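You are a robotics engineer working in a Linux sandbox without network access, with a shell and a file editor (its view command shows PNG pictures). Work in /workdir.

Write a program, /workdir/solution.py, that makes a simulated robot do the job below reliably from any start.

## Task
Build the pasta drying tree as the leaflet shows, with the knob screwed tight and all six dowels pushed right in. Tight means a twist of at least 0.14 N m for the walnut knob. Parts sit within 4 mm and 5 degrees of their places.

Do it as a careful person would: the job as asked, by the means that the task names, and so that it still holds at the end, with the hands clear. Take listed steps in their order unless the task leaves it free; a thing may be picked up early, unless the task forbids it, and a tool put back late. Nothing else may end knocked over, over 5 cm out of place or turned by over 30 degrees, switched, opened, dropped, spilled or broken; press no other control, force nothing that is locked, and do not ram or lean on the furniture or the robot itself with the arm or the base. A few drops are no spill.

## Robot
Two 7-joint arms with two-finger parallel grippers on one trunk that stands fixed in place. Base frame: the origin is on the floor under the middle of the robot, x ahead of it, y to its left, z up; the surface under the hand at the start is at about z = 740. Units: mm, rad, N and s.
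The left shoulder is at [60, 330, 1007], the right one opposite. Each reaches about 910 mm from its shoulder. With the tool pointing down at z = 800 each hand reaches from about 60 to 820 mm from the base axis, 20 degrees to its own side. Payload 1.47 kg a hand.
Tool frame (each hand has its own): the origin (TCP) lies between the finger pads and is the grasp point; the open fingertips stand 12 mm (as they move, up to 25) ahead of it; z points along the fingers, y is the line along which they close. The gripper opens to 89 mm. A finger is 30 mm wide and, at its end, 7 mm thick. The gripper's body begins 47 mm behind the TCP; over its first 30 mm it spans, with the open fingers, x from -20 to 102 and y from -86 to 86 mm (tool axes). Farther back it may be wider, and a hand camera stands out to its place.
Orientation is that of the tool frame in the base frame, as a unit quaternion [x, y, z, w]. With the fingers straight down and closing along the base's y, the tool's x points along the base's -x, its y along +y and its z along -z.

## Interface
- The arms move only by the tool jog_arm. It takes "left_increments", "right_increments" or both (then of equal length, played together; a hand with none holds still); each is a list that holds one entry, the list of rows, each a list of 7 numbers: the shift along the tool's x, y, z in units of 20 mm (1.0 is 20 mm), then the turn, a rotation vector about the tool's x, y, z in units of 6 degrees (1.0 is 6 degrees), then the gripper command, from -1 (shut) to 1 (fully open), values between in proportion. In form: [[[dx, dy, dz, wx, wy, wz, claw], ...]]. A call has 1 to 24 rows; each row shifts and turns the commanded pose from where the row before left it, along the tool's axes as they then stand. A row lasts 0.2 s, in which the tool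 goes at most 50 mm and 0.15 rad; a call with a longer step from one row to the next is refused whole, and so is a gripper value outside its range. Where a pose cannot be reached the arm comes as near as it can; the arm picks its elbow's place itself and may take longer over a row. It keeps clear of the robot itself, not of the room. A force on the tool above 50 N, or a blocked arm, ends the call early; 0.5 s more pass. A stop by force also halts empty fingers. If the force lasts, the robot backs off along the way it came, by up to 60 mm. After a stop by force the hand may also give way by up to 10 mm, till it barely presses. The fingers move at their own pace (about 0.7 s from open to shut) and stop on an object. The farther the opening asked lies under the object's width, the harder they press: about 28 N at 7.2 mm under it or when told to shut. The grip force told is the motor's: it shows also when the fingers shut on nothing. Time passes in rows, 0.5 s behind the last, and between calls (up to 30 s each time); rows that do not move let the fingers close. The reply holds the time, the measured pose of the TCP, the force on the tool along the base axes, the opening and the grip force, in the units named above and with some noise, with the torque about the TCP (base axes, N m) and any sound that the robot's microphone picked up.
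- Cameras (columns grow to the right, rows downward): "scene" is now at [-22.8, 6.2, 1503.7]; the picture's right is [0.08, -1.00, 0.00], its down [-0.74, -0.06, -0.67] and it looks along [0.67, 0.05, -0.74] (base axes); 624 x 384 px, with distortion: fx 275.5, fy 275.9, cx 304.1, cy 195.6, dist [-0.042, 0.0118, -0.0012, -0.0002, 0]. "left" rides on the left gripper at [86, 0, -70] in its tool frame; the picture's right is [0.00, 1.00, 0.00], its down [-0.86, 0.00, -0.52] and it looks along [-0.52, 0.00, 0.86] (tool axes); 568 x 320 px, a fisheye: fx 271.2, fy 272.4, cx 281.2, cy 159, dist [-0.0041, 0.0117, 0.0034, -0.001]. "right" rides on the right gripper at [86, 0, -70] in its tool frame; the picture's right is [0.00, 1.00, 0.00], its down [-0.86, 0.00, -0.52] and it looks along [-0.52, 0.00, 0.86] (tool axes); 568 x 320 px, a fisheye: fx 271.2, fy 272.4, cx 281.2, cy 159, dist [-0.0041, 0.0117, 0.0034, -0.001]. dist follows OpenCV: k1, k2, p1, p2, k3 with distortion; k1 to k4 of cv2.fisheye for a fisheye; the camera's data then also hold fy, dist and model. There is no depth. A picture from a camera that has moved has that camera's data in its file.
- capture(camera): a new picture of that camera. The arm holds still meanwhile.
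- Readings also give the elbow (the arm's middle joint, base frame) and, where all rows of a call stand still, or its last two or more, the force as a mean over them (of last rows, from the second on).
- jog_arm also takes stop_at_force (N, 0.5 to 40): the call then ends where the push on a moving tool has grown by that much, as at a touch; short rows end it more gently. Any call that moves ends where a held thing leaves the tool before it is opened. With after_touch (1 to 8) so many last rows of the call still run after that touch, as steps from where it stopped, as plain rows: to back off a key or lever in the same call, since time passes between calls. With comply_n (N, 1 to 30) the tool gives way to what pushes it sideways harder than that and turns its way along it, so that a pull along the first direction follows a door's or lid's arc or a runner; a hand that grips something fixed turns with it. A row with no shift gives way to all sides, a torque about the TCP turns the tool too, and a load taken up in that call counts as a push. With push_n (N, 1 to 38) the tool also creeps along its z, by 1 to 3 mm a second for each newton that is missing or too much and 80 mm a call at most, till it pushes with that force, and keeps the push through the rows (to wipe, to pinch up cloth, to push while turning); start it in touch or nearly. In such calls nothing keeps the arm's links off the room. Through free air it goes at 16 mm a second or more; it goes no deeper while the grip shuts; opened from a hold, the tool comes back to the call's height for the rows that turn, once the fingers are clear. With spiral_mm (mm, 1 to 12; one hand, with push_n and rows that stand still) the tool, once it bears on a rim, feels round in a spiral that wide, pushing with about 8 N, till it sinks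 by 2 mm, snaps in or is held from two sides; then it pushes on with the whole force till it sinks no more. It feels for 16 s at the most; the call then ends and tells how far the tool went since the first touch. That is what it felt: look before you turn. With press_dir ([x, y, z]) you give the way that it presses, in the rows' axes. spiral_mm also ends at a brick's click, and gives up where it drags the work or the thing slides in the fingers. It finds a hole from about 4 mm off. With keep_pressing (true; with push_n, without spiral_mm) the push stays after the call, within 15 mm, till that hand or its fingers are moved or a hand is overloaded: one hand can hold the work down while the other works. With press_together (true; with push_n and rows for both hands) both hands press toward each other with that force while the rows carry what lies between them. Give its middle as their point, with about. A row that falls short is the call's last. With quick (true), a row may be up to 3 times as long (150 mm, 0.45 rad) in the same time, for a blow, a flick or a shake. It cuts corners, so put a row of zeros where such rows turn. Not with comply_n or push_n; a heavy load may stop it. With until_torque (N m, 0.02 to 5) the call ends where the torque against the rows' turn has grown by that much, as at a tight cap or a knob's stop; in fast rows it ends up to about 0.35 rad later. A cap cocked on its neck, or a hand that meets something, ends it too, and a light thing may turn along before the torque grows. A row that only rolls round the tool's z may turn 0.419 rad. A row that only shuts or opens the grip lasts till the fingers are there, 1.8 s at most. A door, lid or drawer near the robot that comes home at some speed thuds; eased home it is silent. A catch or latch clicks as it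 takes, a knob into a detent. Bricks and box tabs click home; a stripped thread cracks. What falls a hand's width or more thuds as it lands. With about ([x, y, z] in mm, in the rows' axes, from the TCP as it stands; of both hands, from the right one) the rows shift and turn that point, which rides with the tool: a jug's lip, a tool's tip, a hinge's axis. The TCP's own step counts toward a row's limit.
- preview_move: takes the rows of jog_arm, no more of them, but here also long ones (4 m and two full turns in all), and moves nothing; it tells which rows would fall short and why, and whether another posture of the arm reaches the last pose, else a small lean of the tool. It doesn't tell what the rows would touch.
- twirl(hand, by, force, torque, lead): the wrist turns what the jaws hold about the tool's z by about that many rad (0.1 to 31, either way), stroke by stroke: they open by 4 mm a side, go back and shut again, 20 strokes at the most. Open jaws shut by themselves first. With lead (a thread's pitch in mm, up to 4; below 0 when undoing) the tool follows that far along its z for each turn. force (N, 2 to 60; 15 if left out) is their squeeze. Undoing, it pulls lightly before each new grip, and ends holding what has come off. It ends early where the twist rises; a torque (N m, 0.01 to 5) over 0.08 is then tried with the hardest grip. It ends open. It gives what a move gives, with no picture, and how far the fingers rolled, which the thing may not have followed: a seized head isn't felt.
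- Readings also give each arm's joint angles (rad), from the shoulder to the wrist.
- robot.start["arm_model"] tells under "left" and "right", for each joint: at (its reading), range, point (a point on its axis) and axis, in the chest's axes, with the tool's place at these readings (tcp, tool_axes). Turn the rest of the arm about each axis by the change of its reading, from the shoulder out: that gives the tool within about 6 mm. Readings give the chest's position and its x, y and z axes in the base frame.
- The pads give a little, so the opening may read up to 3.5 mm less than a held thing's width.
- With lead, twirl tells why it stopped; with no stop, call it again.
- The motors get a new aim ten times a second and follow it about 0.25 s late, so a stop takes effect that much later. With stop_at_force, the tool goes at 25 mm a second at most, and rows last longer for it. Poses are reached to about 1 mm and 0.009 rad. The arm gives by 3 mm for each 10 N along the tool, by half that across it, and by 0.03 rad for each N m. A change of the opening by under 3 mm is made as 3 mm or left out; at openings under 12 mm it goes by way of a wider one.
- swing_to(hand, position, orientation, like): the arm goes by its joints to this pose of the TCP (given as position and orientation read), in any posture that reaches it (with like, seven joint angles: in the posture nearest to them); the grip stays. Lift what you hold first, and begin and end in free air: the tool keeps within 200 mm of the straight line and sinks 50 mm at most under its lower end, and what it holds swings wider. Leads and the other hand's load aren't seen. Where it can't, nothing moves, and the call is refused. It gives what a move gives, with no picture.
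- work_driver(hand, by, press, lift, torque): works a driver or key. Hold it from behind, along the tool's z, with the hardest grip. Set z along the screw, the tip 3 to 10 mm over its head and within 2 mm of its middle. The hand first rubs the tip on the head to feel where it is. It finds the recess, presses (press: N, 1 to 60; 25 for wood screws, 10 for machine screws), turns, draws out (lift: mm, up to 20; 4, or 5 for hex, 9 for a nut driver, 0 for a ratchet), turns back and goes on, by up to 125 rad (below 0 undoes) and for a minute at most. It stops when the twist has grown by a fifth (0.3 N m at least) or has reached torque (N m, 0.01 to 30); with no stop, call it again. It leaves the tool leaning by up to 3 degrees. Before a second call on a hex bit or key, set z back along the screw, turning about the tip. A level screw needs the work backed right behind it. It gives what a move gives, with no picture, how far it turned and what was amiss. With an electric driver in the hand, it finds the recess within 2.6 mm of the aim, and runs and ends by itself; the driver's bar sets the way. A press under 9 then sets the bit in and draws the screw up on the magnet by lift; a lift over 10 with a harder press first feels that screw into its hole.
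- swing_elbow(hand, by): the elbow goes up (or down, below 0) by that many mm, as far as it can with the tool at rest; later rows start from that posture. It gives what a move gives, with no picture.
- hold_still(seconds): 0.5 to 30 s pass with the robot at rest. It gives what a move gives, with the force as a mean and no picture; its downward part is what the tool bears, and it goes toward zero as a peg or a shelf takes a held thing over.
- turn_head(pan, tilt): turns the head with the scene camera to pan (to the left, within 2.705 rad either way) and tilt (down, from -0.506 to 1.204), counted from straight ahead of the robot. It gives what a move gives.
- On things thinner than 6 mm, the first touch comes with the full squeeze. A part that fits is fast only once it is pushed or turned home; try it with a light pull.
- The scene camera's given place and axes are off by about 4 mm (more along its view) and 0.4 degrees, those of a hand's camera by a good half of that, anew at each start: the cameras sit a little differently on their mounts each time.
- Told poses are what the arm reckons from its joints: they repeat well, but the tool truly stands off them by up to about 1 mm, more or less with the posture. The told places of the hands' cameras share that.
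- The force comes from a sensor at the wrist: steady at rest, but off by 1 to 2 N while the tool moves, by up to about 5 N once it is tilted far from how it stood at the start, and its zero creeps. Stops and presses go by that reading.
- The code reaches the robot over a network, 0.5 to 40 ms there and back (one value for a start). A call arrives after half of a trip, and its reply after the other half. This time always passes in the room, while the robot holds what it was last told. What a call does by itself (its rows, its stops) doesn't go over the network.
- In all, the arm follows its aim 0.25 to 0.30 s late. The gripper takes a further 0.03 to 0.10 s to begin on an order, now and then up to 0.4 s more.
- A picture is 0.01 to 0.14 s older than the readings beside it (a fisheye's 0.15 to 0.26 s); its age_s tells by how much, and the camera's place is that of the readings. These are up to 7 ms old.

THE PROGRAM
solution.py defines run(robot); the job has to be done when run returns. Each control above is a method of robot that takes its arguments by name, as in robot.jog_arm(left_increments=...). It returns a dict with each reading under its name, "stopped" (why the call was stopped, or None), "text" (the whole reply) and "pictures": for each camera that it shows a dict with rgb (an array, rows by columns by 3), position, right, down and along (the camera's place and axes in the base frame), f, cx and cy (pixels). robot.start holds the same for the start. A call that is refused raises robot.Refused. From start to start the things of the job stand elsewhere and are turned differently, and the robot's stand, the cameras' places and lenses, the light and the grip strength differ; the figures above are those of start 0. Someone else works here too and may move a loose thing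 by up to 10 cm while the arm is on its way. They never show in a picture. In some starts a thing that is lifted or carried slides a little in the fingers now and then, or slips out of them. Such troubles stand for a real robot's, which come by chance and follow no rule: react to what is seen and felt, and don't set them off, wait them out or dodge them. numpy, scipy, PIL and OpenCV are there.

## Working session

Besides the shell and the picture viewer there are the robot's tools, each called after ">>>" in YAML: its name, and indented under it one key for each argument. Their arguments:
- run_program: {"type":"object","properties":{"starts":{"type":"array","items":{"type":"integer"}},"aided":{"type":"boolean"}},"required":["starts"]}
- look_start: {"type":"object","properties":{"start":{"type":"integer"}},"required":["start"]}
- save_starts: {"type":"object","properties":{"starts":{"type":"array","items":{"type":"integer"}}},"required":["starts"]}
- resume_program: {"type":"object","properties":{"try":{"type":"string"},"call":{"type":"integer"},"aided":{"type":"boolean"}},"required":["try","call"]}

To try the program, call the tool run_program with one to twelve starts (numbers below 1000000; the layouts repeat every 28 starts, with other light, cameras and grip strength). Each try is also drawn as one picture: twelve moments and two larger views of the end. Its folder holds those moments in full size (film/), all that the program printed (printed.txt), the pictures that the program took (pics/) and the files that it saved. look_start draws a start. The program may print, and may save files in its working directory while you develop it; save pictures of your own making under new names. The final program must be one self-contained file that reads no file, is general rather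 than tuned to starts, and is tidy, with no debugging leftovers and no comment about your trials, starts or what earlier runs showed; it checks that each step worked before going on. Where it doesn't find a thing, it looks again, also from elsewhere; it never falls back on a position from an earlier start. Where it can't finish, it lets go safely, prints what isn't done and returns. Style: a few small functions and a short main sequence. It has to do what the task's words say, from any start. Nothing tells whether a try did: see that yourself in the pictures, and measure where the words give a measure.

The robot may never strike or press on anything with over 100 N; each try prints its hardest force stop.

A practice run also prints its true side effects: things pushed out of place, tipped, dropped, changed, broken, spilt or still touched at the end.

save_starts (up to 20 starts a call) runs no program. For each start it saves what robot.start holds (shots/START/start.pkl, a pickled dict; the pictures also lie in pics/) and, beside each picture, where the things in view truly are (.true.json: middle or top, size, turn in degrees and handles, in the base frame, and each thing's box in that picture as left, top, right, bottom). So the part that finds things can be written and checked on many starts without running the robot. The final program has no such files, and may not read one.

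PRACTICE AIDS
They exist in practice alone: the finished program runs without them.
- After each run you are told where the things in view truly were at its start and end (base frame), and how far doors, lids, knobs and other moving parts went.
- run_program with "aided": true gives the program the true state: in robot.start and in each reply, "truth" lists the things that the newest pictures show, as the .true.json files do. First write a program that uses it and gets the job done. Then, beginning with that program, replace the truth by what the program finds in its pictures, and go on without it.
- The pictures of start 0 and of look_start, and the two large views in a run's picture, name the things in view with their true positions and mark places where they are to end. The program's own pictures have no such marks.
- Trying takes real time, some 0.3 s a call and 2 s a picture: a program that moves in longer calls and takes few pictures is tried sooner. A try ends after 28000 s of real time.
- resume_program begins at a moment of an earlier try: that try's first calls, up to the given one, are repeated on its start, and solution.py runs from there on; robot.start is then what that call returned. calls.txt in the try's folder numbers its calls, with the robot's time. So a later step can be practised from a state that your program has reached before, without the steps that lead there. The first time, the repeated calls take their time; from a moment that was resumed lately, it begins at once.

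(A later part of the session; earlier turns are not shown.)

```bash
cd /workdir && sed -n 960,1389p solution.py
```

```text
            guess = tool @ pose((x, 0, z), turn * Y) @ grasp
            held_at = carry(guess, inv(grasp)[2, 3] * Z)
            about = frame(held_at, guess[:3, 2], np.cross(tool[:3, 1], guess[:3, 2]))
            T, share = fit_part(name, guess, views, about, leeway, channel)
            fits.append((share - min(0.02 * change(name, tool @ grasp, T), 0.2), T))
        score, T = max(fits, key=lambda result: result[0])
        if score > 0.7:
            break
    if score < 0.25:
        raise Trouble(f"the {name} is not seen in the fingers")
    hand.grasp = inv(tool) @ T


def let_go(hand, back=60):
    """Opens the fingers round a part that stands by itself, and draws back."""
    if hand.load:
        hand.bench.parts[hand.load] = hand.tool @ hand.grasp
    hand.load = None
    hand.grip(min(hand.width + 22, OPEN))
    hand.go(backed(hand.tool, back))


def hover(hand, side=None):
    """Takes the held part to just over a free spot of the table, ready to be laid down.

    The spot lies near the given y, or else on the hand's own side."""
    bench, name = hand.bench, hand.load
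    near = (560, (150 if hand is bench.left else -470) if side is None else side)
    tilts = wrap(slant(hand.grasp) + np.array([90, -90] if name in ("post", "dowel") else [0, 90, -90, 180]))
    tilt = tilts[np.argmin(np.maximum(np.abs(tilts - 14), 52))]
    laid = leaning((0, 0, 0), 0, tilt)
    if name == "hub" and abs((laid @ hand.grasp)[2, 2]) < 0.5:
        laid = pose(turn=30 * X) @ laid
    height = TABLE - carry(laid @ hand.grasp, np.vstack(SHAPES[name][0]))[:, 2].min()
    others = np.vstack([placed(T, BULK[kind_of(other)]) for other, T in bench.parts.items() if other != name])
    spots = []
    for x, y, towards in product(range(440, 800, 60), range(-530, 500, 60), range(0, 360, 45)):
        G = pose((x, y, height), towards * Z) @ laid
        balls = placed(G @ hand.grasp, BULK[name])
        room = np.linalg.norm(balls[:, None, :2] - others[:, :2], axis=2).min()
        if room > 50 and bench.inside(balls[:, :3]).min() > 110:
            spots.append((apart(near, (x, y)) / 200 - min(room, 150) / 150, [moved(G, 30 * Z), moved(G, 8 * Z)]))
    spots = sorted(spots, key=lambda spot: spot[0])[:80]
    hand.travel([plan for _, plan in spots], costs=[cost for cost, _ in spots])


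def put_down(hand, side=None):
    """Lays the held part on the table, upright if the grasp allows."""
    hover(hand, side)
    hand.go(moved(hand.tool, -18 * Z), stop_at_force=3)
    hand.go(moved(hand.tool, -22 * Z), step=1.5, stop_at_force=3)
    press(hand, -Z, 1.5, rows=12)
    let_go(hand)


def bring_within_reach(hand, name):
    """Has the other hand fetch a part that this one cannot get at."""
    if hand.load != name and hand.choose(**approaches(hand.bench, name)) is None:
        hand.park()
        pick_up(hand.other, name)
        put_down(hand.other, 60)
        hand.other.park()


def find_hub_top(hand):
    """Looks at a side of the loose hub: the hole in it lies nearer to the top than to the underside."""
    bench, sides = hand.bench, [pose(HUB_FLAT * level(turn) + 18 * Z, turn * Z) for turn in range(0, 360, 60)]
    ways = list(product(sides, (0, 40, -40), range(0, 360, 90)))
    for _ in range(3):
        believed = bench.parts["hub"]
        hand.open()
        hand.travel([[believed @ side @ pose(turn=(askew - 90) * Y) @ pose(-195 * Z, roll * Z)
                      @ inv(HAND_CAMERA)] for side, askew, roll in ways], costs=[abs(way[1]) / 20 for way in ways])
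        view = hand.look()
        if not bench.find("hub", view):
            break
        side = max((bench.parts["hub"] @ side for side in sides), key=lambda T: carry(inv(T), view.camera[:3, 3])[0])
        upper, lower = sample(view.rgb, view.project(carry(side, [[4.5 * Z, -4.5 * Z]]))).sum(2)[0]
        if unit(carry(inv(side), view.camera[:3, 3]))[0] > 0.6:
            bench.parts["hub"] = bench.parts["hub"] @ (HUB_OVER if lower < upper else np.eye(4))
            return
    raise Trouble("the hub is not where it was")


def take(hand, name):
    """Gets a part into a hand as building needs it: the hub from its top, the knob from straight above."""
    for _ in range(6):
        if hand.load != name:
            bring_within_reach(hand, name)
            if name == "hub":
                find_hub_top(hand)
            pick_up(hand, name)
        if abs(slant(hand.grasp)) <= {"hub": 90, "knob": 15}.get(name, 180):
            return
        put_down(hand, hand.tool[1, 3])
    raise Trouble(f"the {name} does not stay upright")


def press(hand, way, force, rows=10, **options):
    """Pushes the tool along a direction with a force."""
    hand.jog(STILL * rows, push_n=force, press_dir=(way @ hand.tool[:3, :3]).tolist(), **options)


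# ---------------------------------------------------------------- the steps

# For each part: what it sits on, how high, how deep it goes on, and from where its seat is seen.
SEATS = {"post": ("foot", SOCKET_TOP - SOCKET_DEPTH, SOCKET_DEPTH, (-70, 125, 40)),
         "hub": ("post", POST_SHOULDER, POST_LENGTH - POST_SHOULDER, (-105, 30, 5)),
         "knob": ("hub", HUB_HEIGHT, 10, (-62, 0, 45))}


def hold_over(hand, name):
    """Brings the held part just over its seat, lined up by the hand's camera. Gives the seat's pose."""
    bench, (below, height, depth, viewpoint) = hand.bench, SEATS[name]
    tool = lambda seat, up: bench.parts[below] @ pose(up * Z) @ seat @ inv(hand.grasp)
    for _ in range(4):
        seats = [pose(height * Z, turn * Z) for turn in range(0, 360, 30 if name == "knob" else 60)] * 2
        plans = []
        for i, seat in enumerate(seats):
            T = tool(seat, 0)
            aside = np.multiply(viewpoint, (1, 1 if i < len(seats) / 2 else -1, 1))
            plans.append([moved(T, carry(frame((0, 0, 0), Z, T[:3, 0] + T[:3, 2]), aside)), tool(seat, depth + 20), T])
        seat = seats[hand.travel(plans, spare=bench.built)]
        view, believed = hand.look(), bench.parts[below]
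        check_load(hand, [view])
        if not bench.find(below, view):
            raise Trouble(f"the {below} is not where it was")
        if change(below, believed, bench.parts[below]) < 12:
            break
    hand.go(moved(hand.tool, max(0, tool(seat, depth + 20)[2, 3] - hand.tool[2, 3]) * Z))
    hand.go(tool(seat, depth + 20))
    check_load(hand, [hand.look()])
    hand.go(tool(seat, depth + 4), step=8, exact=True)
    return bench.parts[below] @ seat


def push_on(bench, name):
    """Fits the post into the foot, or the hub onto the post."""
    hand = bench.right
    take(hand, name)
    for _ in range(3):
        seat = hold_over(hand, name)
        over = hand.tool
        press(hand, -Z, 20, spiral_mm=4)
        bench.call("hold_still", seconds=0.6)
        if (inv(seat) @ hand.tool @ hand.grasp)[2, 3] < SEATS[name][2] / 6:
            let_go(hand)
            return bench.build(name, seat)
        hand.go(moved(hand.tool, (over[2, 3] + 15 - hand.tool[2, 3]) * Z), step=8)
    raise Trouble(f"the {name} does not go home")


def way_to_work(bench):
    """The shift that takes the tree to where the right hand can work on it from above."""
    spots = np.linspace((550, -190, TABLE), (700, -190, TABLE), 31)
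    return (spots[np.argmax(bench.inside(spots) > FOOT_RADIUS + 30)] - bench.parts["foot"][:3, 3]) * (1, 1, 0)


def slide_tree(hand, most):
    """Slides the tree towards its work place, the post held low down with a finger behind it."""
    bench, post = hand.bench, hand.bench.parts["post"]
    way = unit(way_to_work(bench)) * min(np.linalg.norm(way_to_work(bench)), most)
    ends = [(post @ G, moved(post, way) @ pose(turn=turn * Z) @ G) for turn in (0, 20, -20, 40, -40)
            for G in (leaning(70 * Z, towards, 72) for towards in range(30, 390, 60))]
    hand.open()
    start, end = ends[hand.travel([[a @ pose(-90 * Z), a, b, b @ pose(-90 * Z)] for a, b in ends], spare=bench.built,
                                  costs=[abs(a[:3, 2] @ unit(way)) + abs(b[:3, 2] @ unit(way)) for a, b in ends])]
    if not bench.find("foot", hand.look()):
        raise Trouble("the tree is not where it was")
    if change("post", post, bench.parts["post"]) > 20:
        return
    if not (hand.go(bench.parts["post"] @ inv(post) @ start, exact=True, stop_at_force=7) and 22 < hand.grip(0) < 31):
        raise Trouble("the fingers missed the post")
    hand.go(end, step=8)
    bench.move("post", end @ inv(start) @ post)
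    hand.open()
    hand.go(hand.tool @ pose(-90 * Z))
    if not bench.find("foot", hand.look()):
        raise Trouble("the tree has not come along")


def set_knob(bench):
    """Takes the knob out of the tree's way, slides the tree within reach and sets the knob on. Gives its seat."""
    hand = bench.right
    if apart(bench.parts["foot"][:3, 3], bench.left.shoulder) > 870 and not hand.load:
        slide_tree(hand, 100)
    take(hand, "knob")
    for _ in range(3):
        if np.linalg.norm(way_to_work(bench)) > 25:
            hover(hand)
            slide_tree(bench.left, 400)
    bench.left.park()
    seat = hold_over(hand, "knob")
    over = hand.tool
    for aside in (0 * Z, *ring(6, 1.3)):
        hand.go(moved(over, aside), exact=True)
        press(hand, -Z, 7)
        if (inv(seat) @ hand.tool @ hand.grasp)[2, 3] < 8:
            hand.load = None
            return seat
    hand.go(moved(hand.tool, 30 * Z))
    raise Trouble("the knob does not find the stud")


def turn_knob(hand, seat, way):
    """Turns the knob down (1) till it is tight or up (-1) till it is off; gives the turns that took."""
    turns = 0
    for _ in range(8):
        hand.grip(50)
        hand.go(leaning(carry(seat, KNOB_HEIGHT * Z), heading(hand.tool[:3, 0]), 0), stop_at_force=5)
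        reply = hand.bench.call("twirl", hand=hand.side, by=10 * way, force=15, torque=KNOB_TORQUE, lead=way)
        turns += reply["fingers rolled"] / (2 * np.pi)
        if reply["stopped"]:
            return turns if "torque" in reply["stopped"] else 0
    return 0


def screw_knob(bench):
    """Screws the knob on. Unless it comes tight at the end of its thread, it is taken off again."""
    hand, seat = bench.right, set_knob(bench)
    if turn_knob(hand, seat, 1) < 4:
        turn_knob(hand, seat, -1)
        if OPENINGS["knob"][1] < hand.width < OPENINGS["knob"][2]:
            hand.load, hand.grasp, hand.claw = "knob", inv(leaning(33 * Z, 0, 0)), -1
            hand.go(moved(hand.tool, 30 * Z))
        raise Trouble("the knob does not run down its thread")
    let_go(hand)
    bench.build("knob", seat)


def hold_hub(bench, headings, turn=0):
    """Takes the hub by its top edge, the camera at one of these headings, with room for a turn."""
    hand, hub = bench.right, bench.parts["hub"]
    grips = [leaning((HUB_HEIGHT + 6) * Z, towards, 0) for towards in headings]
    hand.open()
    grip = grips[hand.travel([[hub @ G @ pose(-50 * Z), hub @ G, hub @ pose(turn=turn * Z) @ G] for G in grips],
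                             spare=bench.built)]
    if not bench.find("hub", hand.look()):
        raise Trouble("the hub is not where it was")
    grip = bench.parts["hub"] @ grip
    if not (hand.go(grip @ pose(-10 * Z), exact=True, stop_at_force=6)
            and hand.go(grip, stop_at_force=6) and 76 < hand.grip(0) < 83):
        raise Trouble("the fingers missed the hub")


def release_hub(bench):
    bench.right.grip(OPEN)
    bench.right.go(moved(bench.right.tool, 50 * Z))


def turn_tree(bench, face):
    """Turns the tree on the table till a hole faces the left arm; any hole may be the first."""
    hand, hub = bench.right, bench.parts["hub"]
    angle = wrap(100 - heading(hub[:3, 0]) - 60 * face)
    if bench.built[-1] == "knob":
        bench.parts["hub"] = hub @ pose(turn=(angle - wrap(angle, 60)) * Z)
        angle = wrap(angle, 60)
    if abs(angle) > 10:
        slack = 7 * np.sign(angle)
        hold_hub(bench, range(30, 390, 60), angle + slack)
        start = hand.tool
        hand.go(start @ pose(turn=-(angle + slack) * Z), step=12)
        hand.jog([(0, 0, 0, 0, 0, slack / 2)] * 2 + STILL * 2)
        bench.move("hub", hand.tool @ inv(start) @ bench.parts["hub"])
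        release_hub(bench)


def look_at_hub(hand):
    """A hand's view with its camera pose trimmed so that the hub shows where it is believed to be."""
    view, hub = hand.look(), hand.bench.parts["hub"]
    T, share = fit_part("hub", hub, [hand.bench.cleared(view, "hub")], view.camera, (1.5, 1.5, 1.5, 0.3, 0.3, 0.3))
    if share > 0.5:
        view.camera = hub @ inv(T) @ view.camera
    return view


def squeeze(bench, way, force, travel):
    """Pushes the left hand along a line and eases off again; True if it met the force within the travel.

    The right hand leans against the push, so that the tree stays upright and the dowel cannot jam."""
    left, right = bench.left, bench.right
    start, steady, zero = left.tool, right.tool, left.read("wrist_force")
    pushes = []
    for aim in (force, 0):
        for _ in range(30):
            gone = (left.tool - start)[:3, 3] @ way
            pushes.append((zero - left.read("wrist_force")) @ way)
            if np.sign(aim - 1) * (aim - pushes[-1]) < 2 or (aim and gone > travel):
                break
            give = ARM_GIVE * np.clip(aim - pushes[-1], -20, 8) * way
            bench.go_both(moved(start, gone * way + give), moved(steady, -give))
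    bench.go_both(moved(left.tool, (steady - right.tool)[:3, 3]), steady)
    return max(pushes) > force - 2


def fetch_dowel(bench, face):
    """Takes a dowel with the left hand, the next from the rest if no other is known, and steadies the hub."""
    if "dowel" not in bench.parts:
        rest = bench.parts["rest"]
        across = rest[:3, 1] * np.sign(rest[0, 1])
        bench.parts["dowel"] = resting("dowel", rest[:3, 3] + (40 * face - 100) * across, heading(rest[:3, 0]))[0]
    bring_within_reach(bench.left, "dowel")
    hold_hub(bench, (60 * face + 30, 60 * face - 30))
    take(bench.left, "dowel")


def start_dowel(bench, face):
    """Lines the held dowel up with a hole, by both hands' cameras, and pushes it in as far as the grip can."""
    hand, mouth, steady = bench.left, bench.parts["hub"] @ hole_mouth(face), bench.right.tool
    tool = lambda roll, out: mouth @ pose(out * Z, roll * Z) @ inv(hand.grasp)
    depth = lambda: -(inv(bench.right.tool @ inv(steady) @ mouth) @ hand.tool @ hand.grasp)[2, 3]
    rolls = [roll for roll in range(0, 360, 10) if abs(tool(roll, 0)[2, 1]) < 0.3 and tool(roll, 0)[2, 2] < -0.4]
    roll = rolls[hand.travel([[tool(roll, out) for out in (50, 8, -HOLE_DEPTH)] for roll in rolls], spare=bench.built,
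                             costs=[abs(tool(roll, 0)[2, 1]) for roll in rolls])]
    check_load(hand, [hand.look()])
    for _ in range(3):
        for out in (20, 7):
            hand.go(tool(roll, out), stop_at_force=5)
            check_load(hand, [look_at_hub(hand), look_at_hub(bench.right)])
        hand.go(tool(roll, 3), exact=True, stop_at_force=4)
        if not hand.go(tool(roll, -6), stop_at_force=4):
            press(hand, -mouth[:3, 2], 8, spiral_mm=3)
            press(hand, -mouth[:3, 2], 1, rows=12)
        if depth() > 4:
            hand.load = None
            del bench.parts["dowel"]
            bench.build(f"dowel {face}", mouth @ pose(-HOLE_DEPTH * Z))
            squeeze(bench, -mouth[:3, 2], 30, HOLE_DEPTH + 1 - depth())
            let_go(hand)
            return release_hub(bench)
    hand.go(tool(roll, 40))
    raise Trouble("the dowel does not find its hole")


def see_dowel(bench, face):
    """Looks down on a hole with the left camera. Gives the pose of the dowel in it, or None."""
    hand, mouth = bench.left, bench.parts["hub"] @ hole_mouth(face)
    bench.build(f"dowel {face}", mouth @ pose(-HOLE_DEPTH * Z))
    hand.open()
    hand.travel([[mouth @ pose((-up, 0, out), 180 * Y) @ pose(turn=-35 * Y)] for up in (90, 110) for out in (150, 170)])
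    view = look_at_hub(hand)
    view.hide(carry(bench.parts["hub"], SHAPES["hub"][0][0]))
    guesses = [mouth @ pose(turn=(skew, droop, 0)) @ pose(-depth * Z)
               for depth, droop in ((HOLE_DEPTH, 1), (19, 2), (12, 3), (6, 3), (6, 8)) for skew in (0, 3, -3)]
    T, share = max((fit_part("dowel", guess, [view], mouth, (0.3, 0.3, 10, 3, 1, 0.1), "any") for guess in guesses),
                   key=lambda result: result[1])
    if share > 0.62:
        return T
    del bench.parts[bench.built.pop()]
    return None


def push_end(bench, dowel, force):
    """Pushes on a dowel's end with the tips of the shut fingers; True if it bears that force."""
    hand = bench.left
    ends = [dowel @ pose((DOWEL_LENGTH + fingertip(0)) * Z, roll * Z) @ pose(turn=180 * Y) for roll in (0, 30, -30)]
    hand.grip(0)
    end = ends[hand.travel([[G @ pose(-30 * Z), G @ pose(20 * Z)] for G in ends], spare=bench.built, costs=(0, 1, 1))]
    hand.go(end @ pose(-7 * Z), exact=True, stop_at_force=3)
    firm = squeeze(bench, end[:3, 2], force, 35)
    hand.go(end @ pose(-30 * Z))
    return firm


def push_home(bench, face):
    """Pushes the dowel in a hole till it is seen and felt to be right in; False if the hole is empty."""
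    hold_hub(bench, (60 * face + 90, 60 * face - 90))
    for attempt in range(4):
        dowel = see_dowel(bench, face)
        if dowel is None:
            break
        depth = -(inv(bench.parts["hub"] @ hole_mouth(face)) @ dowel)[2, 3]
        if push_end(bench, dowel, 38 + 2 * attempt) and depth > HOLE_DEPTH - 2 - attempt / 2:
            break
    else:
        raise Trouble("the dowel does not go home")
    release_hub(bench)
    return dowel is not None


def fit_dowel(bench, face):
    """Fits a dowel into a hole. After a setback one may be in it already."""
    turn_tree(bench, face)
    if bench.setbacks and not bench.left.load and push_home(bench, face):
        return
    fetch_dowel(bench, face)
    start_dowel(bench, face)
    if not push_home(bench, face):
        raise Trouble("the dowel is not in its hole")


def free_hands(bench):
    """Draws back each hand that carries nothing."""
    for hand in bench.hands:
        if not hand.load:
            let_go(hand)


def clear_away(bench):
    """Lays down whatever is still held and takes both arms out of the way."""
    for hand in bench.hands:
        if hand.load:
            put_down(hand)
        hand.park()


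def insist(bench, step, *arguments):
    """Does a step; after a setback it looks over the table and tries again. False if it keeps failing."""
    for bench.setbacks in range(10):
        try:
            if bench.setbacks:
                bench.survey()
            step(bench, *arguments)
            return True
        except (Trouble, bench.robot.Refused) as trouble:
            print(f"Setback: {trouble}")
            with suppress(Trouble, bench.robot.Refused):
                free_hands(bench)
    return False


def run(robot):
    bench = Bench(robot)
    if (insist(bench, Bench.survey) and insist(bench, push_on, "post")
            and insist(bench, push_on, "hub") and insist(bench, screw_knob)):
        missing = [f"dowel {face + 1}" for face in range(6) if not insist(bench, fit_dowel, face)]
    else:
        missing = [name for name in ("post", "hub", "knob", "dowels") if name not in bench.built]
    insist(bench, clear_away)
    print("Not done: " + ", ".join(missing) if missing else "The drying tree is built.")
```

```bash
cd /workdir && head -c 1500 runs/040_start1019/calls.txt; echo; wc runs/040_start1019/calls.txt; grep -n twirl runs/040_start1019/calls.txt | cut -c1-200; ls runs/040_start1019/pics | wc -l; cat dev/debug.py; cat dev/lt
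```

```text
1 1.2 s swing_to
2 2.5 s swing_to
3 3.9 s swing_to
4 5.1 s swing_to
5 6.3 s swing_to
6 7.5 s swing_to
7 8.7 s hold_still
8 9.8 s swing_to
9 11.1 s swing_to
10 12.3 s swing_to
11 13.4 s swing_to
12 14.7 s swing_to
13 15.8 s swing_to
14 17.0 s hold_still
15 18.1 s turn_head
16 18.1 s capture
17 22.8 s swing_to
18 23.9 s swing_to
19 25.8 s swing_to
20 26.9 s hold_still
21 26.9 s capture
22 27.8 s swing_to
23 28.9 s hold_still
24 28.9 s capture
25 30.5 s jog_arm
26 32.2 s jog_arm
27 34.9 s jog_arm
28 34.9 s capture
29 36.6 s jog_arm
30 38.3 s jog_arm
31 39.6 s jog_arm
32 41.6 s jog_arm
33 43.1 s jog_arm
34 45.2 s jog_arm
35 46.5 s swing_to
36 47.6 s hold_still
37 48.7 s swing_to
38 49.8 s swing_to
39 51.1 s swing_to
40 52.2 s hold_still
41 53.2 s turn_head
42 53.2 s capture
43 57.3 s jog_arm
44 58.6 s swing_to
45 59.8 s swing_to
46 60.9 s swing_to
47 62.0 s hold_still
48 62.0 s capture
49 63.8 s swing_to
50 64.9 s hold_still
51 64.9 s capture
52 66.7 s jog_arm
53 68.2 s jog_arm
54 70.8 s jog_arm
55 70.8 s capture
56 72.6 s jog_arm
57 74.7 s jog_arm
58 76.0 s swing_to
59 77.0 s swing_to
60 78.0 s swing_to
61 79.0 s swing_to
62 80.0 s swing_to
63 81.1 s swing_to
64 82.1 s swing_to
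65 83.2 s swing_to
66 84.3 s hold_still
67 84.3 s capture
68 85.6 s jog_arm
69 88.4 s jog_arm
70 88.4 s capture
71 89.9 s jog_arm
72 94.5 s jog_arm
73 95.6 s hold_still
74 97.2 s jog_arm
75 99.1 s jog_arm
76 100.9 s jog_arm
77 102.2 s swing_to
78 103.4 s swing_to
79 104.5 s swing_to
80 105.7 s hold_still

  835  3340 17093 runs/040_start1019/calls.txt
156:156 269.7 s twirl
159:159 313.7 s twirl
162:162 356.3 s twirl
165:165 404.6 s twirl
182


# ======================================================== development wrapper
import pickle as _pk, sys as _sys, traceback as _tb, builtins as _bi
np.set_printoptions(precision=1,suppress=True,linewidth=200)
_LOG=[]; _OUT=open('log.txt','w'); _N=[0]; _TRUTH=[None]; _PICS=[]; _PT=[0]
def _log(*a): _bi.print(_N[0],*a,file=_OUT); _OUT.flush()
_T0=__import__('time').process_time
def print(*a):
    if not str(a[0]).startswith('SEAT'): _bi.print(_N[0],*a)
    _log('##',*a)
def _where():
    f=_sys._getframe(2); names=[]
    while f and len(names)<5:
        n=f.f_code.co_name
        if not n.startswith(('_','<')) and n not in('call','jog','fit_part','fitted','run','insist'): names.append(n)
        if n=='run': break
        f=f.f_back
    return '<'.join(names)
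_SW=[]; _BENCH=[]; _HELD={}; _DROPS=[]
class _Robot:
    def __init__(s,r): s.r=r; s.start=r.start; s.Refused=r.Refused
    def __getattr__(s,name):
        def f(**k):
            if _BENCH and name in('jog_arm','swing_to'):
                for h in _BENCH[0].hands:
                    _HELD[h.side]=_HELD.get(h.side,0)+1 if h.load else 0
                    plan=[d for d in _DROPS if d[0]==h.load]
                    if plan and _HELD[h.side]==1 and plan[0][1]==0: _DROPS.remove(plan[0]); _HELD[h.side]=1000
                    elif plan and _HELD[h.side]==plan[0][1]:
                        _DROPS.remove(plan[0])
                        for claw in (2*(h.width+8)/89-1,-1):
                            _N[0]+=1; r=s.r.jog_arm(**{h.side+'_increments':[[[0,0,0,0,0,0,min(1,claw)]]*4]})
                        _log('## INJECTED DROP',h.load,_where(),h.tool[:3,3]); _bi.print(_N[0],'INJECTED DROP',h.load,h.tool[:3,3].round())
                        return r
            _N[0]+=1; w0=__import__('time').time()
            try: r=getattr(s.r,name)(**k)
            except s.r.Refused as e:
                _log(name,_where(),'REFUSED',e,{a:np.round(b,3).tolist() for a,b in k.items() if a in('like','position')},[np.round(h.read('joint angles'),3).tolist() for h in _BENCH[0].hands]); raise
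            if name=='swing_to': _SW.append((_N[0],k,[h.read('joint angles') for h in _BENCH[0].hands],r[k['hand']+'_joint angles'],r['clock']-_BENCH[0].reply['clock'],r['stopped']))
            if name=='capture':
                for p in r['pictures'].values(): p['call']=_N[0]
                _TRUTH[0]=r.get('truth'); _PT[0]+=__import__('time').time()-w0
                if r.get('truth'): _log('   truth',k['camera'],'; '.join(f"{t['name'].split()[-1]} {t['centre']} {t['yaw']:.0f}/{t['tilt']}" for t in r['truth'] if 'leaflet' not in t['name']).replace('.0',''))
                return r
            side=k.get('hand') or ('left' if 'left_increments' in k else 'right' if 'right_increments' in k else f.__globals__.get('_SIDE','right'))
            f.__globals__['_SIDE']=side
            opt={a:(np.round(b,2).tolist() if a=='press_dir' else b) for a,b in k.items() if 'increments' not in a and a not in('hand','position','orientation','like','seconds')}
            std=('clock','left_','right_','chest ','head pan')
            extra=' | '.join(l for l in r['text'].split('\n') if l.strip() and not l.startswith(std) and 'joints allow a turn' not in l)
            _log(f"t{r['clock']:.0f}/{__import__('time').time()-w0:.1f}",name,side[0],_where(),opt or '',np.array(r[side+'_position']),'F',np.array(r[side+'_wrist_force']),'M',r[side+'_moment'],'w',r[side+'_gripper_width'],('STOP '+str(r['stopped'])) if r['stopped'] else '',extra[:400])
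            return r
        return f
_fit_part=fit_part
def fit_part(name,T,views,about,leeway,*a,**k):
    R,share=_fit_part(name,T,views,about,leeway,*a,**k)
    d=inv(about)@R@inv(T)@about
    _log('   FIT',len(_LOG),name,_where(),f'share {share:.2f}','mid',middle(name,R),'moved',d[:3,3],turn_of(d))
    for v in views:
        if not any(v.lens is p for p in _PICS): _PICS.append(v.lens)
    _LOG.append(dict(name=name,T0=T,T=R,share=share,about=about,leeway=leeway,call=_N[0],where=_where(),truth=_TRUTH[0],views=[(v.lens,v.camera,np.packbits(v.clear)) for v in views]))
    return R,share
_insist=insist; _STEP=[0]; _STATES={}
def _state(bench):
    d={k:v for k,v in vars(bench).items() if k not in('robot','reply','left','right','hands')}
    return _pk.dumps((d,[{k:v for k,v in vars(h).items() if k!='bench'} for h in(bench.left,bench.right)]))
def insist(bench,step,*a,**k):
    i=_STEP[0]; _STEP[0]+=1; _BENCH[:]=[bench]
    if i==1 and '_DROP_PLAN' in globals(): _DROPS.extend(_DROP_PLAN(bench))
    if _RESUME:
        if i<_RESUME[0]: return True
        if i==_RESUME[0]:
            d,hs=_pk.loads(_RESUME[2]); vars(bench).update(d)
            for h,v in zip((bench.left,bench.right),hs): vars(h).update(v)
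    _STATES[i]=(i,_N[0],_state(bench)); _pk.dump(_STATES,open('states.pkl','wb'))
    _log('== STEP',i,step.__name__,'cpu%.0f pic%.0f'%(_T0(),_PT[0]),*[x for x in a if isinstance(x,(str,int))])
    return _insist(bench,step,*a,**k)
_run=run
def run(robot):
    if _RESUME:
        _N[0]=_RESUME[1]; robot.start={**_pk.loads(_RESUME[3]),**robot.start}
    try: _run(_Robot(robot))
    except Exception: print(_tb.format_exc()[-500:])
    finally: _pk.dump(_LOG,open('fits.pkl','wb')); _pk.dump(_SW,open('swings.pkl','wb'))
#!/bin/sh
# dev/lt RUN from to : log with short truth lines (only things above z 770 or moved kinds)
SKIP=${SKIP:-zzzz} W=600 /workdir/dev/lg "$@" | sed -e 's/dowel \[[0-9]*, [-0-9]*, 757\] [^;]*; //g' -e 's/; rest .*//' -e 's/; board .*//' | grep -v "File\|\^\^\|jog_arm . go_both" | cut -c1-${C:-210}
```

```bash
cd /workdir && sed -n 440,800p solution.py
```

```text
        model = start["arm_model"][side]
        chest = np.array(start["chest position"])
        self.zero, (self.low, self.high) = np.array(model["at"]), np.transpose(model["range"])
        self.home = frame(chest + model["tcp"], model["tool_axes"][2], model["tool_axes"][0])
        self.lines, self.twists = np.zeros((7, 4, 2)), np.zeros((7, 4, 4))
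        for i, (point, axis) in enumerate(zip(chest + model["point"], map(unit, model["axis"]))):
            self.lines[i] = np.column_stack([(*point, 1), (*axis, 0)])
            self.twists[i, :3] = np.column_stack([np.cross(np.eye(3), axis), np.cross(point, axis)])
        self.shoulder = self.lines[0, :3, 0]

    def chain(self, q):
        """Tool poses, with a point on each joint's axis and that axis."""
        T, lines = np.eye(4), []
        for angle, twist, line in zip((q - self.zero).T[..., None, None], self.twists, self.lines):
            T = T @ (np.eye(4) + np.sin(angle) * twist + (1 - np.cos(angle)) * (twist @ twist))
            lines.append(T @ line)
        lines = np.stack(lines, 1)
        return T @ self.home, lines[..., :3, 0], lines[..., :3, 1]

    def solve(self, goals, q, relax=25):
        """Postures for tool poses, from first guesses; also tells which reach them."""
        for k in range(relax + 8):
            T, points, axes = self.chain(q)
            turn = Rotation.from_matrix(goals[..., :3, :3] @ np.swapaxes(T[:, :3, :3], 1, 2))
            miss = np.hstack([(goals[..., :3, 3] - T[:, :3, 3]) / 300, turn.as_rotvec()])[..., None]
            Jt = np.concatenate([np.cross(axes, T[:, None, :3, 3] - points) / 300, axes], 2)
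            J = np.swapaxes(Jt, 1, 2)
            ease = ((self.REST - q) * self.STIFF * (0.3 if k < relax else 0))[..., None]
            damping = np.eye(6) * (1e-2 if k < relax else 3e-4)
            step = (Jt @ np.linalg.solve(J @ Jt + damping, miss - J @ ease) + ease)[..., 0]
            step /= np.maximum(1, np.abs(step).max(1, keepdims=True) / 0.4)
            q = np.clip(q + step, self.low + 0.15, self.high - 0.15)
        return q, np.linalg.norm(miss, axis=(1, 2)) < 0.002

    def guesses(self, goal):
        q = np.tile(self.REST, (6, 1))
        q[:, 0] = np.radians(heading(goal[:3, 3] - self.shoulder)) * self.lines[0, 2, 1]
        q[:, 4], q[:, 5] = (-1.2, 0, 1.2) * 2, np.repeat((0.8, -0.6), 3)
        q[:, 6] = -q[:, 4]
        return q

    def strain(self, q):
        """Grows as a posture nears a joint's stop, a stretched elbow or a straight wrist."""
        to_stop = np.minimum(q - self.low, self.high - q)
        return (4 * np.maximum(0, 0.6 - to_stop).sum(1) + 3 * np.maximum(0, 1.1 - q[:, 3])
                + 2 * np.maximum(0, 0.3 - np.abs(q[:, 5])) + 0.1 * np.abs(q[:, 2::2]).sum(1))

    def column(self, radius):
        """The arm's fixed base as balls."""
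        return np.array([(*self.shoulder - drop * Z, radius) for drop in (0, 80, 160, 240)])

    def bulk(self, q, carried):
        """The arm, from the middle of its upper part on, and what it carries as balls."""
        T, points, _ = self.chain(q)
        links = [points[:, a] + t * (points[:, b] - points[:, a]) for a, b, t in
                 [(1, 3, 0.6), (1, 3, 1), (3, 5, 0.25), (3, 5, 0.5), (3, 5, 0.75), (3, 5, 1), (5, 6, 1)]]
        radii = np.broadcast_to(np.array([75, 75, 65, 60, 60, 58, 52])[:, None], (len(q), 7, 1))
        return np.concatenate([np.concatenate([np.stack(links, 1), radii], 2), placed(T, carried)], 1)


class Hand(Arm):
    """One arm of the robot with its gripper and camera."""

    def __init__(self, bench, side):
        super().__init__(bench.robot.start, side)
        self.bench, self.side, self.claw = bench, side, 1.0
        self.mount, self.trust = HAND_CAMERA, 0.0
        self.load, self.grasp = None, None

    def read(self, name):
        return np.array(self.bench.reply[f"{self.side}_{name}"])

    @property
    def tool(self):
        T = pose(self.read("position"))
        T[:3, :3] = Rotation.from_quat(self.read("orientation")).as_matrix()
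        return T

    @property
    def other(self):
        return self.bench.left if self is self.bench.right else self.bench.right

    @property
    def width(self):
        return float(self.read("gripper_width"))

    def carried(self, width=None):
        balls = hand_bulk(self.width if width is None else width)
        return np.vstack([balls, placed(self.grasp, BULK[kind_of(self.load)])]) if self.load else balls

    def increments(self, rows):
        """Rows of shifts (mm) and turns (degrees) in the tool's axes as jog_arm takes them."""
        rows = [[*map(float, np.divide(row, (20, 20, 20, 6, 6, 6))), self.claw] for row in rows]
        return {f"{self.side}_increments": [rows]}

    def jog(self, rows, **options):
        return not any(self.bench.call("jog_arm", **self.increments(rows[i:i + 24]), **options)["stopped"]
                       for i in range(0, len(rows), 24))

    def rows_to(self, goal, count):
        """Rows that take the tool straight to a pose."""
        way = inv(self.tool) @ goal
        shift, turn = way[:3, 3] / count, turn_of(way) / count
        return [[*carry(pose(turn=-turn * i), shift), *turn] for i in range(count)]

    def go(self, goal, step=20.0, exact=False, **options):
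        """Moves the tool straight to a pose; False if it was stopped on the way."""
        for tolerance in (0.2, 1.0)[:1 + exact]:
            way = inv(self.tool) @ goal
            size = max(np.linalg.norm(way[:3, 3]), 3 * np.linalg.norm(turn_of(way)))
            if size > tolerance and not self.jog(self.rows_to(goal, int(size / step) + 1) + STILL * 2, **options):
                return False
        return True

    def grip(self, width):
        self.claw = float(np.clip(2 * width / OPEN - 1, -1, 1))
        self.jog(STILL * 4)
        return self.width

    def open(self):
        if self.width < OPEN - 2:
            self.grip(OPEN)

    def choose(self, plans, width=None, spare=(), costs=0):
        """Of several plans, each a row of tool poses, takes the easiest that is free all along.

        The things in spare may be touched after the first pose. Gives the plan's number and its
        first posture, or None."""
        plans = np.array(plans)
        if not len(plans):
            return None
        q = np.vstack([np.vstack([self.guesses(plan[0]), self.read("joint angles")]) for plan in plans])
        cost = np.repeat(costs + np.zeros(len(plans)), 7)
        for i, goals in enumerate(np.repeat(plans, 7, 0).swapaxes(0, 1)):
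            q, reached = self.solve(goals, q, relax=0 if i else 35)
            first = q if i == 0 else first
            gap = self.bench.gap(self, self.bulk(q, self.carried(width)), spare if i else ())
            cost += (self.strain(q) + np.maximum(0, 1 - gap / 25)) / plans.shape[1]
            cost[~reached | (gap < (0 if i else 6))] = np.inf
        cost += 0.08 * np.abs(first - self.read("joint angles")).sum(1)
        return (cost.argmin() // 7, first[cost.argmin()]) if np.isfinite(cost.min()) else None

    def route(self, goal, detour, margin):
        """Postures that lead freely to a goal posture, keeping a held part low; none if no way is found."""
        start, carried = self.read("joint angles"), self.carried()
        gap = lambda q: self.bench.gap(self, self.bulk(q, carried))
        ends = gap(np.array([start, goal]))

        def free(a, b):
            q = np.linspace(a, b, int(np.abs(b - a).max() / 0.03) + 2)
            need = np.min([end - 2 + 60 * np.abs(q - at).max(1) for end, at in zip(ends, (start, goal))], 0)
            return bool((gap(q) > np.minimum(need, margin)).all())

        if not detour and free(start, goal):
            return [goal]
        dice = self.bench.dice
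        stops = start + dice.random((500, 1)) * (goal - start)
        stops += dice.normal(size=stops.shape) * dice.uniform(0.1 + 0.2 * detour, 0.7, (500, 1))
        stops = np.clip(stops, self.low + 0.25, self.high - 0.25)
        stops = stops[gap(stops) > margin + 10]
        height = self.chain(stops)[0][:, 2, 3] if self.load else 0
        outward, inward = [], []
        for q in stops[np.argsort((np.abs(stops - start) + np.abs(stops - goal)).sum(1) + height / 60)]:
            leaves, arrives = free(start, q), free(q, goal)
            if leaves and arrives:
                return [q, goal]
            pairs = [(q, b) for b in inward[:8]] if leaves else [(a, q) for a in outward[:8]] if arrives else []
            for a, b in pairs:
                if free(a, b):
                    return [a, b, goal]
            outward += [q] * leaves
            inward += [q] * arrives
        return []

    def swing(self, goal):
        """Moves the joints straight to a posture; False if the arm strays from that way."""
        start, step = self.read("joint angles"), 0.3 if self.load else 0.45
        for q in np.linspace(start, goal, int(np.abs(goal - start).max() / step) + 2)[1:]:
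            T = self.chain(q[None])[0][0]
            reply = self.bench.call("swing_to", hand=self.side, position=T[:3, 3].tolist(), like=q.tolist(),
                                    orientation=Rotation.from_matrix(T[:3, :3]).as_quat().tolist())
            if reply["stopped"]:
                raise Trouble(f"the {self.side} arm was stopped: {reply['stopped']}")
            if np.abs(self.read("joint angles") - q).max() > 0.3:
                return False
        return True

    def travel(self, plans, costs=0, **options):
        """Takes the arm to the start of the best plan and gives that plan's number.

        After a setback, or where the robot refuses a way, it tries other plans and detours."""
        costs = costs + min(self.bench.setbacks, 3) / 2 * self.bench.dice.random(len(plans))
        for attempt in range(8):
            choice = self.choose(plans, costs=costs, **options)
            if choice is None:
                break
            with suppress(self.bench.robot.Refused):
                stops = self.route(choice[1], detour=attempt > 0, margin=min(25, 29 - 2.5 * attempt))
                if stops and all(self.swing(stop) for stop in stops):
                    self.bench.call("hold_still", seconds=0.6)
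                    return choice[0]
            costs += [0.8 * (np.linalg.norm(plan[0] - plans[choice[0]][0]) < 60) for plan in plans]
        raise Trouble(f"the {self.side} hand cannot get there")

    def park(self):
        side = np.sign(self.shoulder[1])
        self.travel([[leaning((330, side * 620, 1080), side * 45, 30)]])

    def look(self):
        """Takes a picture. Open fingers in it show how the camera sits on its mount."""
        picture = self.bench.robot.capture(camera=self.side)["pictures"][self.side]
        if self.width > OPEN - 1 and self.trust < 0.97:
            T, share = fit(lambda eye: finger_edges(self.width), np.eye(4), [View(picture, HAND_CAMERA)],
                           np.eye(4), (2, 2, 3, 0.2, 0.2, 0.2), (14, 8, 4, 2, 2))
            if share > self.trust:
                self.mount, self.trust = inv(T) @ HAND_CAMERA, share
        return self.bench.masked(View(picture, self.tool @ self.mount))


# ---------------------------------------------------------------- the things on the table

# The ways a thing may rest, the usual one first: the height of its middle, its heading, tilt and roll.
POSTURES = {
    "foot": [(32, turn, 0, 0) for turn in (0, 20, 40)],
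    "rest": [(8.5, 0, 0, 0)],
    "post": [(height, turn, slope - 90, 0) for height, slope in ((13, 0), (33, 8), (33, -8)) for turn in (0, 180)],
    "hub": [(18, turn, 0, 0) for turn in (0, 20, 40)] + [(40, turn, 90, 0) for turn in range(0, 180, 20)]
    + [(34, turn, 20, roll) for turn in range(0, 360, 90) for roll in (0, 20, 40)],
    "knob": [(18, 0, 0, 0), (18, 0, 180, 0)]
    + [(17, turn, tilt, 0) for tilt in (75, 142) for turn in range(0, 360, 45)],
    "dowel": [(height, 0, slope - 90, 0) for height, slope in ((17, 0), (5, 0), (15, 6), (15, -6), (27, 0))],
}


class Bench:
    """The robot's hands, and where the things on its table are believed to be."""

    def __init__(self, robot):
        self.robot, self.reply = robot, robot.start
        self.hands = self.left, self.right = Hand(self, "left"), Hand(self, "right")
        self.parts, self.built, self.setbacks, self.dice = {}, ["foot"], 0, np.random.default_rng(0)
        self.table, self.size, self.leaflet = None, None, pose((760, 0, TABLE))

    def call(self, control, **arguments):
        """Runs a control of the robot, and notices when a part has left the fingers."""
        self.reply = getattr(self.robot, control)(**arguments)
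        for hand in self.hands:
            if hand.load and hand.width < OPENINGS[hand.load][1]:
                name, hand.load = hand.load, None
                raise Trouble(f"the {name} has slipped out of the fingers")
        return self.reply

    def go_both(self, left, right):
        """Moves both tools a short way at once."""
        self.call("jog_arm", **self.left.increments(self.left.rows_to(left, 1) + STILL),
                  **self.right.increments(self.right.rows_to(right, 1) + STILL))

    def inside(self, places):
        """How far places lie within the table's edge."""
        return (self.size - np.abs(carry(inv(self.table), places)[..., :2])).min(-1)

    def gap(self, hand, balls, spare=()):
        """For each set of balls, the least distance to the room, the parts and the other arm.

        A held part also has to stay over the table."""
        other = hand.other
        things = np.vstack([other.bulk(other.read("joint angles")[None], other.carried())[0],
                            other.column(155), hand.column(120)]
                           + [placed(T, BULK[kind_of(name)]) for name, T in self.parts.items()
                              if name not in (*spare, hand.load, other.load)])
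        centres, radii = balls[:, 1:, :3], balls[:, 1:, 3]
        squares = (centres ** 2).sum(-1)[..., None] - 2 * centres @ things[:, :3].T + (things[:, :3] ** 2).sum(1)
        u, v, w = np.moveaxis(carry(inv(self.leaflet), centres), -1, 0)
        gaps = [(np.sqrt(np.abs(squares)) - things[:, 3]).min(-1), w + 6,
                np.max([0.34 * w - 0.94 * u, np.abs(v) - 220, w - 275], 0),
                np.maximum(800 - np.abs(centres[..., 1]), w - 200)]
        over = self.inside(centres[:, -len(BULK[hand.load]):].mean(1)) / 4 if hand.load else np.inf
        return np.minimum((np.min(gaps, 0) - radii).min(-1), over)

    def masked(self, view):
        """The view with the fingers of both hands marked as hidden."""
        for hand in self.hands:
            y, tip = hand.width / 2, fingertip(hand.width)
            pad = product((-16, 16), (y - 1, y + 8), (tip, tip - 40))
            link = [*product((-16, 16), (y + 3, y + 17), (tip - 26, tip - 42)),
                    *product((-20, 20), (12, 55), (-75, -60))]
            for corners, side in product((list(pad), link), (1, -1)):
                view.hide(carry(hand.tool, np.multiply(corners, (1, side, 1))))
        return view

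    def cleared(self, view, name):
        """A copy of the view in which held parts, and those built on top of this one, are hidden."""
        view = copy.deepcopy(view)
        above = self.built[self.built.index(name) + 1:] if name in self.built else []
        held = [(hand.load, hand.tool @ hand.grasp) for hand in self.hands if hand.load]
        for other, T in held + [(other, self.parts[other]) for other in above]:
            for corners in SHAPES[kind_of(other)][0]:
                view.hide(carry(T, corners))
        return view

    def outlooks(self):
        """Views over the table: from the head, then from each free hand."""
        for pan, tilt in ((0, 0.85), (0.25, 0.75)):
            self.call("turn_head", pan=pan, tilt=tilt)
            yield View(self.robot.capture(camera="scene")["pictures"]["scene"])
        for hand, side in zip(self.hands, (1, -1)):
            if not hand.load:
                hand.open()
                hand.travel([[leaning((x, side * 380, 1120), -side * 55, 70)] for x in (560, 500)], costs=(0, 1))
                view = hand.look()
                hand.park()
                yield view

    def survey(self):
        """Clears the view and finds the table, the tree and the loose parts.

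        Where setbacks go on, the lesser matches of a part get their turn too."""
        for hand in self.hands:
            if hand.load and self.setbacks > 1:
                put_down(hand)
            if hand.load:
                hover(hand)
            else:
                hand.park()
        names = ["foot", "dowel"] if "knob" in self.built else ["foot", "rest", "post", "hub", "knob"]
        best = {name: 0.4 for name in names if name not in (*self.built[1:], self.left.load, self.right.load)}
        for view in self.outlooks():
            if self.table is None:
                self.table, self.size = Plan(view, 0).table_top()
                _, place, angle = sightings("leaflet", view)[0]
                self.leaflet = pose(place, angle * Z)
            for name in [name for name, score in best.items() if score < 0.55]:
                found = sightings(name, self.cleared(view, "post" if name == "foot" else "foot"), 3)
                score, place, angle = max(found, key=lambda one: one[0] + 0.04 * self.setbacks * self.dice.random())
                if score > best[name] and self.inside(place) > 0:
                    best[name] = score
                    if name != "foot" or "post" not in self.built:
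                        self.parts[name] = resting(name, place, angle)[0]
                    elif apart(place, self.parts[name][:3, 3]) > 18:
                        self.move(name, moved(self.parts[name], place - self.parts[name][:3, 3]))
            if min(best.values()) >= 0.55:
                return
        unknown = [name for name in best if name not in (*self.parts, "dowel")]
        if unknown:
            raise Trouble("not found: " + ", ".join(unknown))

    def guesses(self, name, view):
        """Poses near which a part may be, the likeliest first."""
        believed = self.parts[name]
        yield believed
        if name not in self.built[1:]:
            with suppress(Trouble):
                for _, place, angle in sightings(name, view, 2, near=middle(name, believed)):
                    if name == "foot" and "post" in self.built:
                        yield moved(believed, place - believed[:3, 3])
                    else:
                        yield from resting(name, place, angle, view.camera[:3, 3])
        for (radius, count), turn in product(((0, 1), (10, 5), (24, 10)), (0, 20, -20) if name == "hub" else [0]):
            for k in range(count):
                yield moved(believed @ pose(turn=turn * Z), radius * level(360 * k / count))
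```

```bash
cd /workdir && ls runs/040_start1019/pics | grep png | tr '\n' ' '; echo; awk '$4=="capture"{printf "%s(%s) ",$1,$2}' runs/040_start1019/calls.txt; echo; sed -n 166,300p runs/040_start1019/calls.txt | awk '{printf "%s:%s:%s ",$1,$2,substr($4,1,3)}'; cat dev/sheet.py
```

```text
000_left.png 000_right.png 000_scene.png 019_scene.png 025_right.png 028_right.png 033_right.png 050_scene.png 057_right.png 061_right.png 066_right.png 080_right.png 084_right.png 097_right.png 102_right.png 107_right.png 117_right.png 121_right.png 134_right.png 139_right.png 142_right.png 154_left.png 163_left.png 176_right.png 178_right.png 205_right.png 217_left.png 221_left.png 228_left.png 231_left.png 232_right.png 234_left.png 235_right.png 266_right.png 274_left.png 301_right.png 316_right.png 324_left.png 328_left.png 340_left.png 342_left.png 343_right.png 345_left.png 346_right.png 375_right.png 383_left.png 412_right.png 427_right.png 436_left.png 441_left.png 450_left.png 452_left.png 453_right.png 455_left.png 456_right.png 486_right.png 494_left.png 526_left.png 556_right.png 572_right.png 580_left.png 584_left.png 591_left.png 593_left.png 594_right.png 596_left.png 597_right.png 625_right.png 632_left.png 664_right.png 679_right.png 689_left.png 694_left.png 701_left.png 703_left.png 704_right.png 706_left.png 707_right.png 735_right.png 742_left.png 769_right.png 784_right.png 792_left.png 796_left.png 803_left.png 805_left.png 806_right.png 808_left.png 809_right.png 839_right.png 847_left.png 
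16(18.1) 21(26.9) 24(28.9) 28(34.9) 42(53.2) 48(62.0) 51(64.9) 55(70.8) 67(84.3) 70(88.4) 81(105.7) 85(109.1) 89(114.5) 98(125.1) 101(130.3) 112(163.5) 116(170.2) 119(174.1) 130(187.2) 137(205.5) 149(220.1) 151(222.6) 173(414.6) 184(430.4) 188(437.1) 195(445.7) 197(448.6) 198(448.7) 200(450.3) 201(450.3) 230(500.3) 238(510.6) 264(538.4) 278(560.9) 286(572.7) 290(578.6) 301(592.2) 303(594.3) 304(594.4) 306(596.4) 307(596.5) 335(629.7) 343(640.0) 371(671.7) 385(694.8) 394(707.6) 399(716.9) 407(727.2) 409(729.3) 410(729.4) 412(731.0) 413(731.0) 442(761.3) 450(771.6) 481(804.9) 511(837.3) 526(861.4) 534(873.4) 538(880.1) 545(888.2) 547(890.4) 548(890.4) 550(892.0) 551(892.0) 578(920.8) 585(930.7) 616(963.8) 631(988.2) 640(1000.7) 645(1007.8) 652(1017.9) 654(1020.0) 655(1020.1) 657(1021.7) 658(1021.8) 685(1050.9) 692(1060.1) 719(1089.4) 733(1112.4) 741(1124.6) 745(1131.4) 752(1140.1) 754(1143.0) 755(1143.1) 757(1144.8) 758(1144.8) 787(1175.1) 795(1185.2) 
166:406.2:jog 167:408.3:jog 168:409.9:jog 169:411.1:swi 170:412.3:swi 171:413.5:swi 172:414.6:hol 173:414.6:cap 174:417.4:jog 175:418.7:jog 176:420.4:jog 177:422.4:swi 178:423.6:swi 179:424.7:swi 180:426.0:swi 181:427.3:swi 182:429.2:swi 183:430.3:hol 184:430.4:cap 185:433.1:jog 186:434.6:jog 187:437.1:jog 188:437.1:cap 189:438.6:jog 190:440.8:jog 191:441.8:swi 192:442.8:swi 193:444.5:swi 194:445.6:hol 195:445.7:cap 196:448.6:jog 197:448.6:cap 198:448.7:cap 199:450.3:jog 200:450.3:cap 201:450.3:cap 202:451.6:jog 203:452.7:jog 204:453.9:jog 205:471.4:jog 206:474.4:jog 207:475.3:jog 208:476.2:jog 209:477.1:jog 210:478.1:jog 211:479.0:jog 212:479.9:jog 213:480.9:jog 214:481.8:jog 215:482.7:jog 216:483.6:jog 217:484.6:jog 218:485.5:jog 219:486.4:jog 220:487.4:jog 221:488.3:jog 222:490.8:jog 223:492.7:jog 224:494.2:jog 225:495.8:jog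 226:496.9:swi 227:498.0:swi 228:499.1:swi 229:500.3:hol 230:500.3:cap 231:502.9:jog 232:504.0:jog 233:505.3:jog 234:506.8:jog 235:508.6:jog 236:509.5:swi 237:510.6:hol 238:510.6:cap 239:512.9:jog 240:514.0:swi 241:515.0:swi 242:516.2:swi 243:517.3:hol 244:519.1:jog 245:520.1:jog 246:521.0:jog 247:521.9:jog 248:522.9:jog 249:523.8:jog 250:524.7:jog 251:525.6:jog 252:526.6:jog 253:527.5:jog 254:528.4:jog 255:529.4:jog 256:530.3:jog 257:531.2:jog 258:532.1:jog 259:533.5:jog 260:535.0:jog 261:536.5:jog 262:537.3:swi 263:538.4:hol 264:538.4:cap 265:541.0:jog 266:542.3:jog 267:543.9:jog 268:548.6:jog 269:549.9:jog 270:552.2:jog 271:553.7:jog 272:555.0:swi 273:556.2:swi 274:557.4:swi 275:558.5:swi 276:559.8:swi 277:560.9:hol 278:560.9:cap 279:563.7:jog 280:565.0:jog 281:566.7:jog 282:568.7:jog 283:570.5:swi 284:571.5:swi 285:572.7:hol 286:572.7:cap 287:574.6:jog 288:576.2:jog 289:578.6:jog 290:578.6:cap 291:580.2:jog 292:582.3:jog 293:584.1:swi 294:585.2:swi 295:586.2:swi 296:588.0:swi 297:589.0:swi 298:590.0:swi 299:591.1:swi 300:592.2:hol import sys,glob
from PIL import Image, ImageDraw
def sheet(files,out,cols=2,scale=1.5,rot=False):
    ims=[Image.open(f).convert('RGB') for f in files]
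    w=int(max(i.width for i in ims)*scale);h=int(max(i.height for i in ims)*scale)
    W=Image.new('RGB',(w*cols,h*((len(ims)+cols-1)//cols)))
    for i,(f,im) in enumerate(zip(files,ims)):
        if rot: im=im.rotate(180)
        im=im.resize((int(im.width*scale),int(im.height*scale)),Image.LANCZOS)
        ImageDraw.Draw(im).text((5,5),f[-40:],fill=(255,255,0))
        W.paste(im,(w*(i%cols),h*(i//cols)))
    W.save(out)
if __name__=='__main__':
    sheet(sys.argv[4:],sys.argv[1],int(sys.argv[2]),float(sys.argv[3]))
```

```bash
cd /workdir && P=runs/040_start1019/pics && python dev/sheet.py /tmp/a.png 2 1.4 $P/234_left.png $P/235_right.png $P/266_right.png $P/274_left.png $P/301_right.png $P/383_left.png
```

```text
(no output)
```

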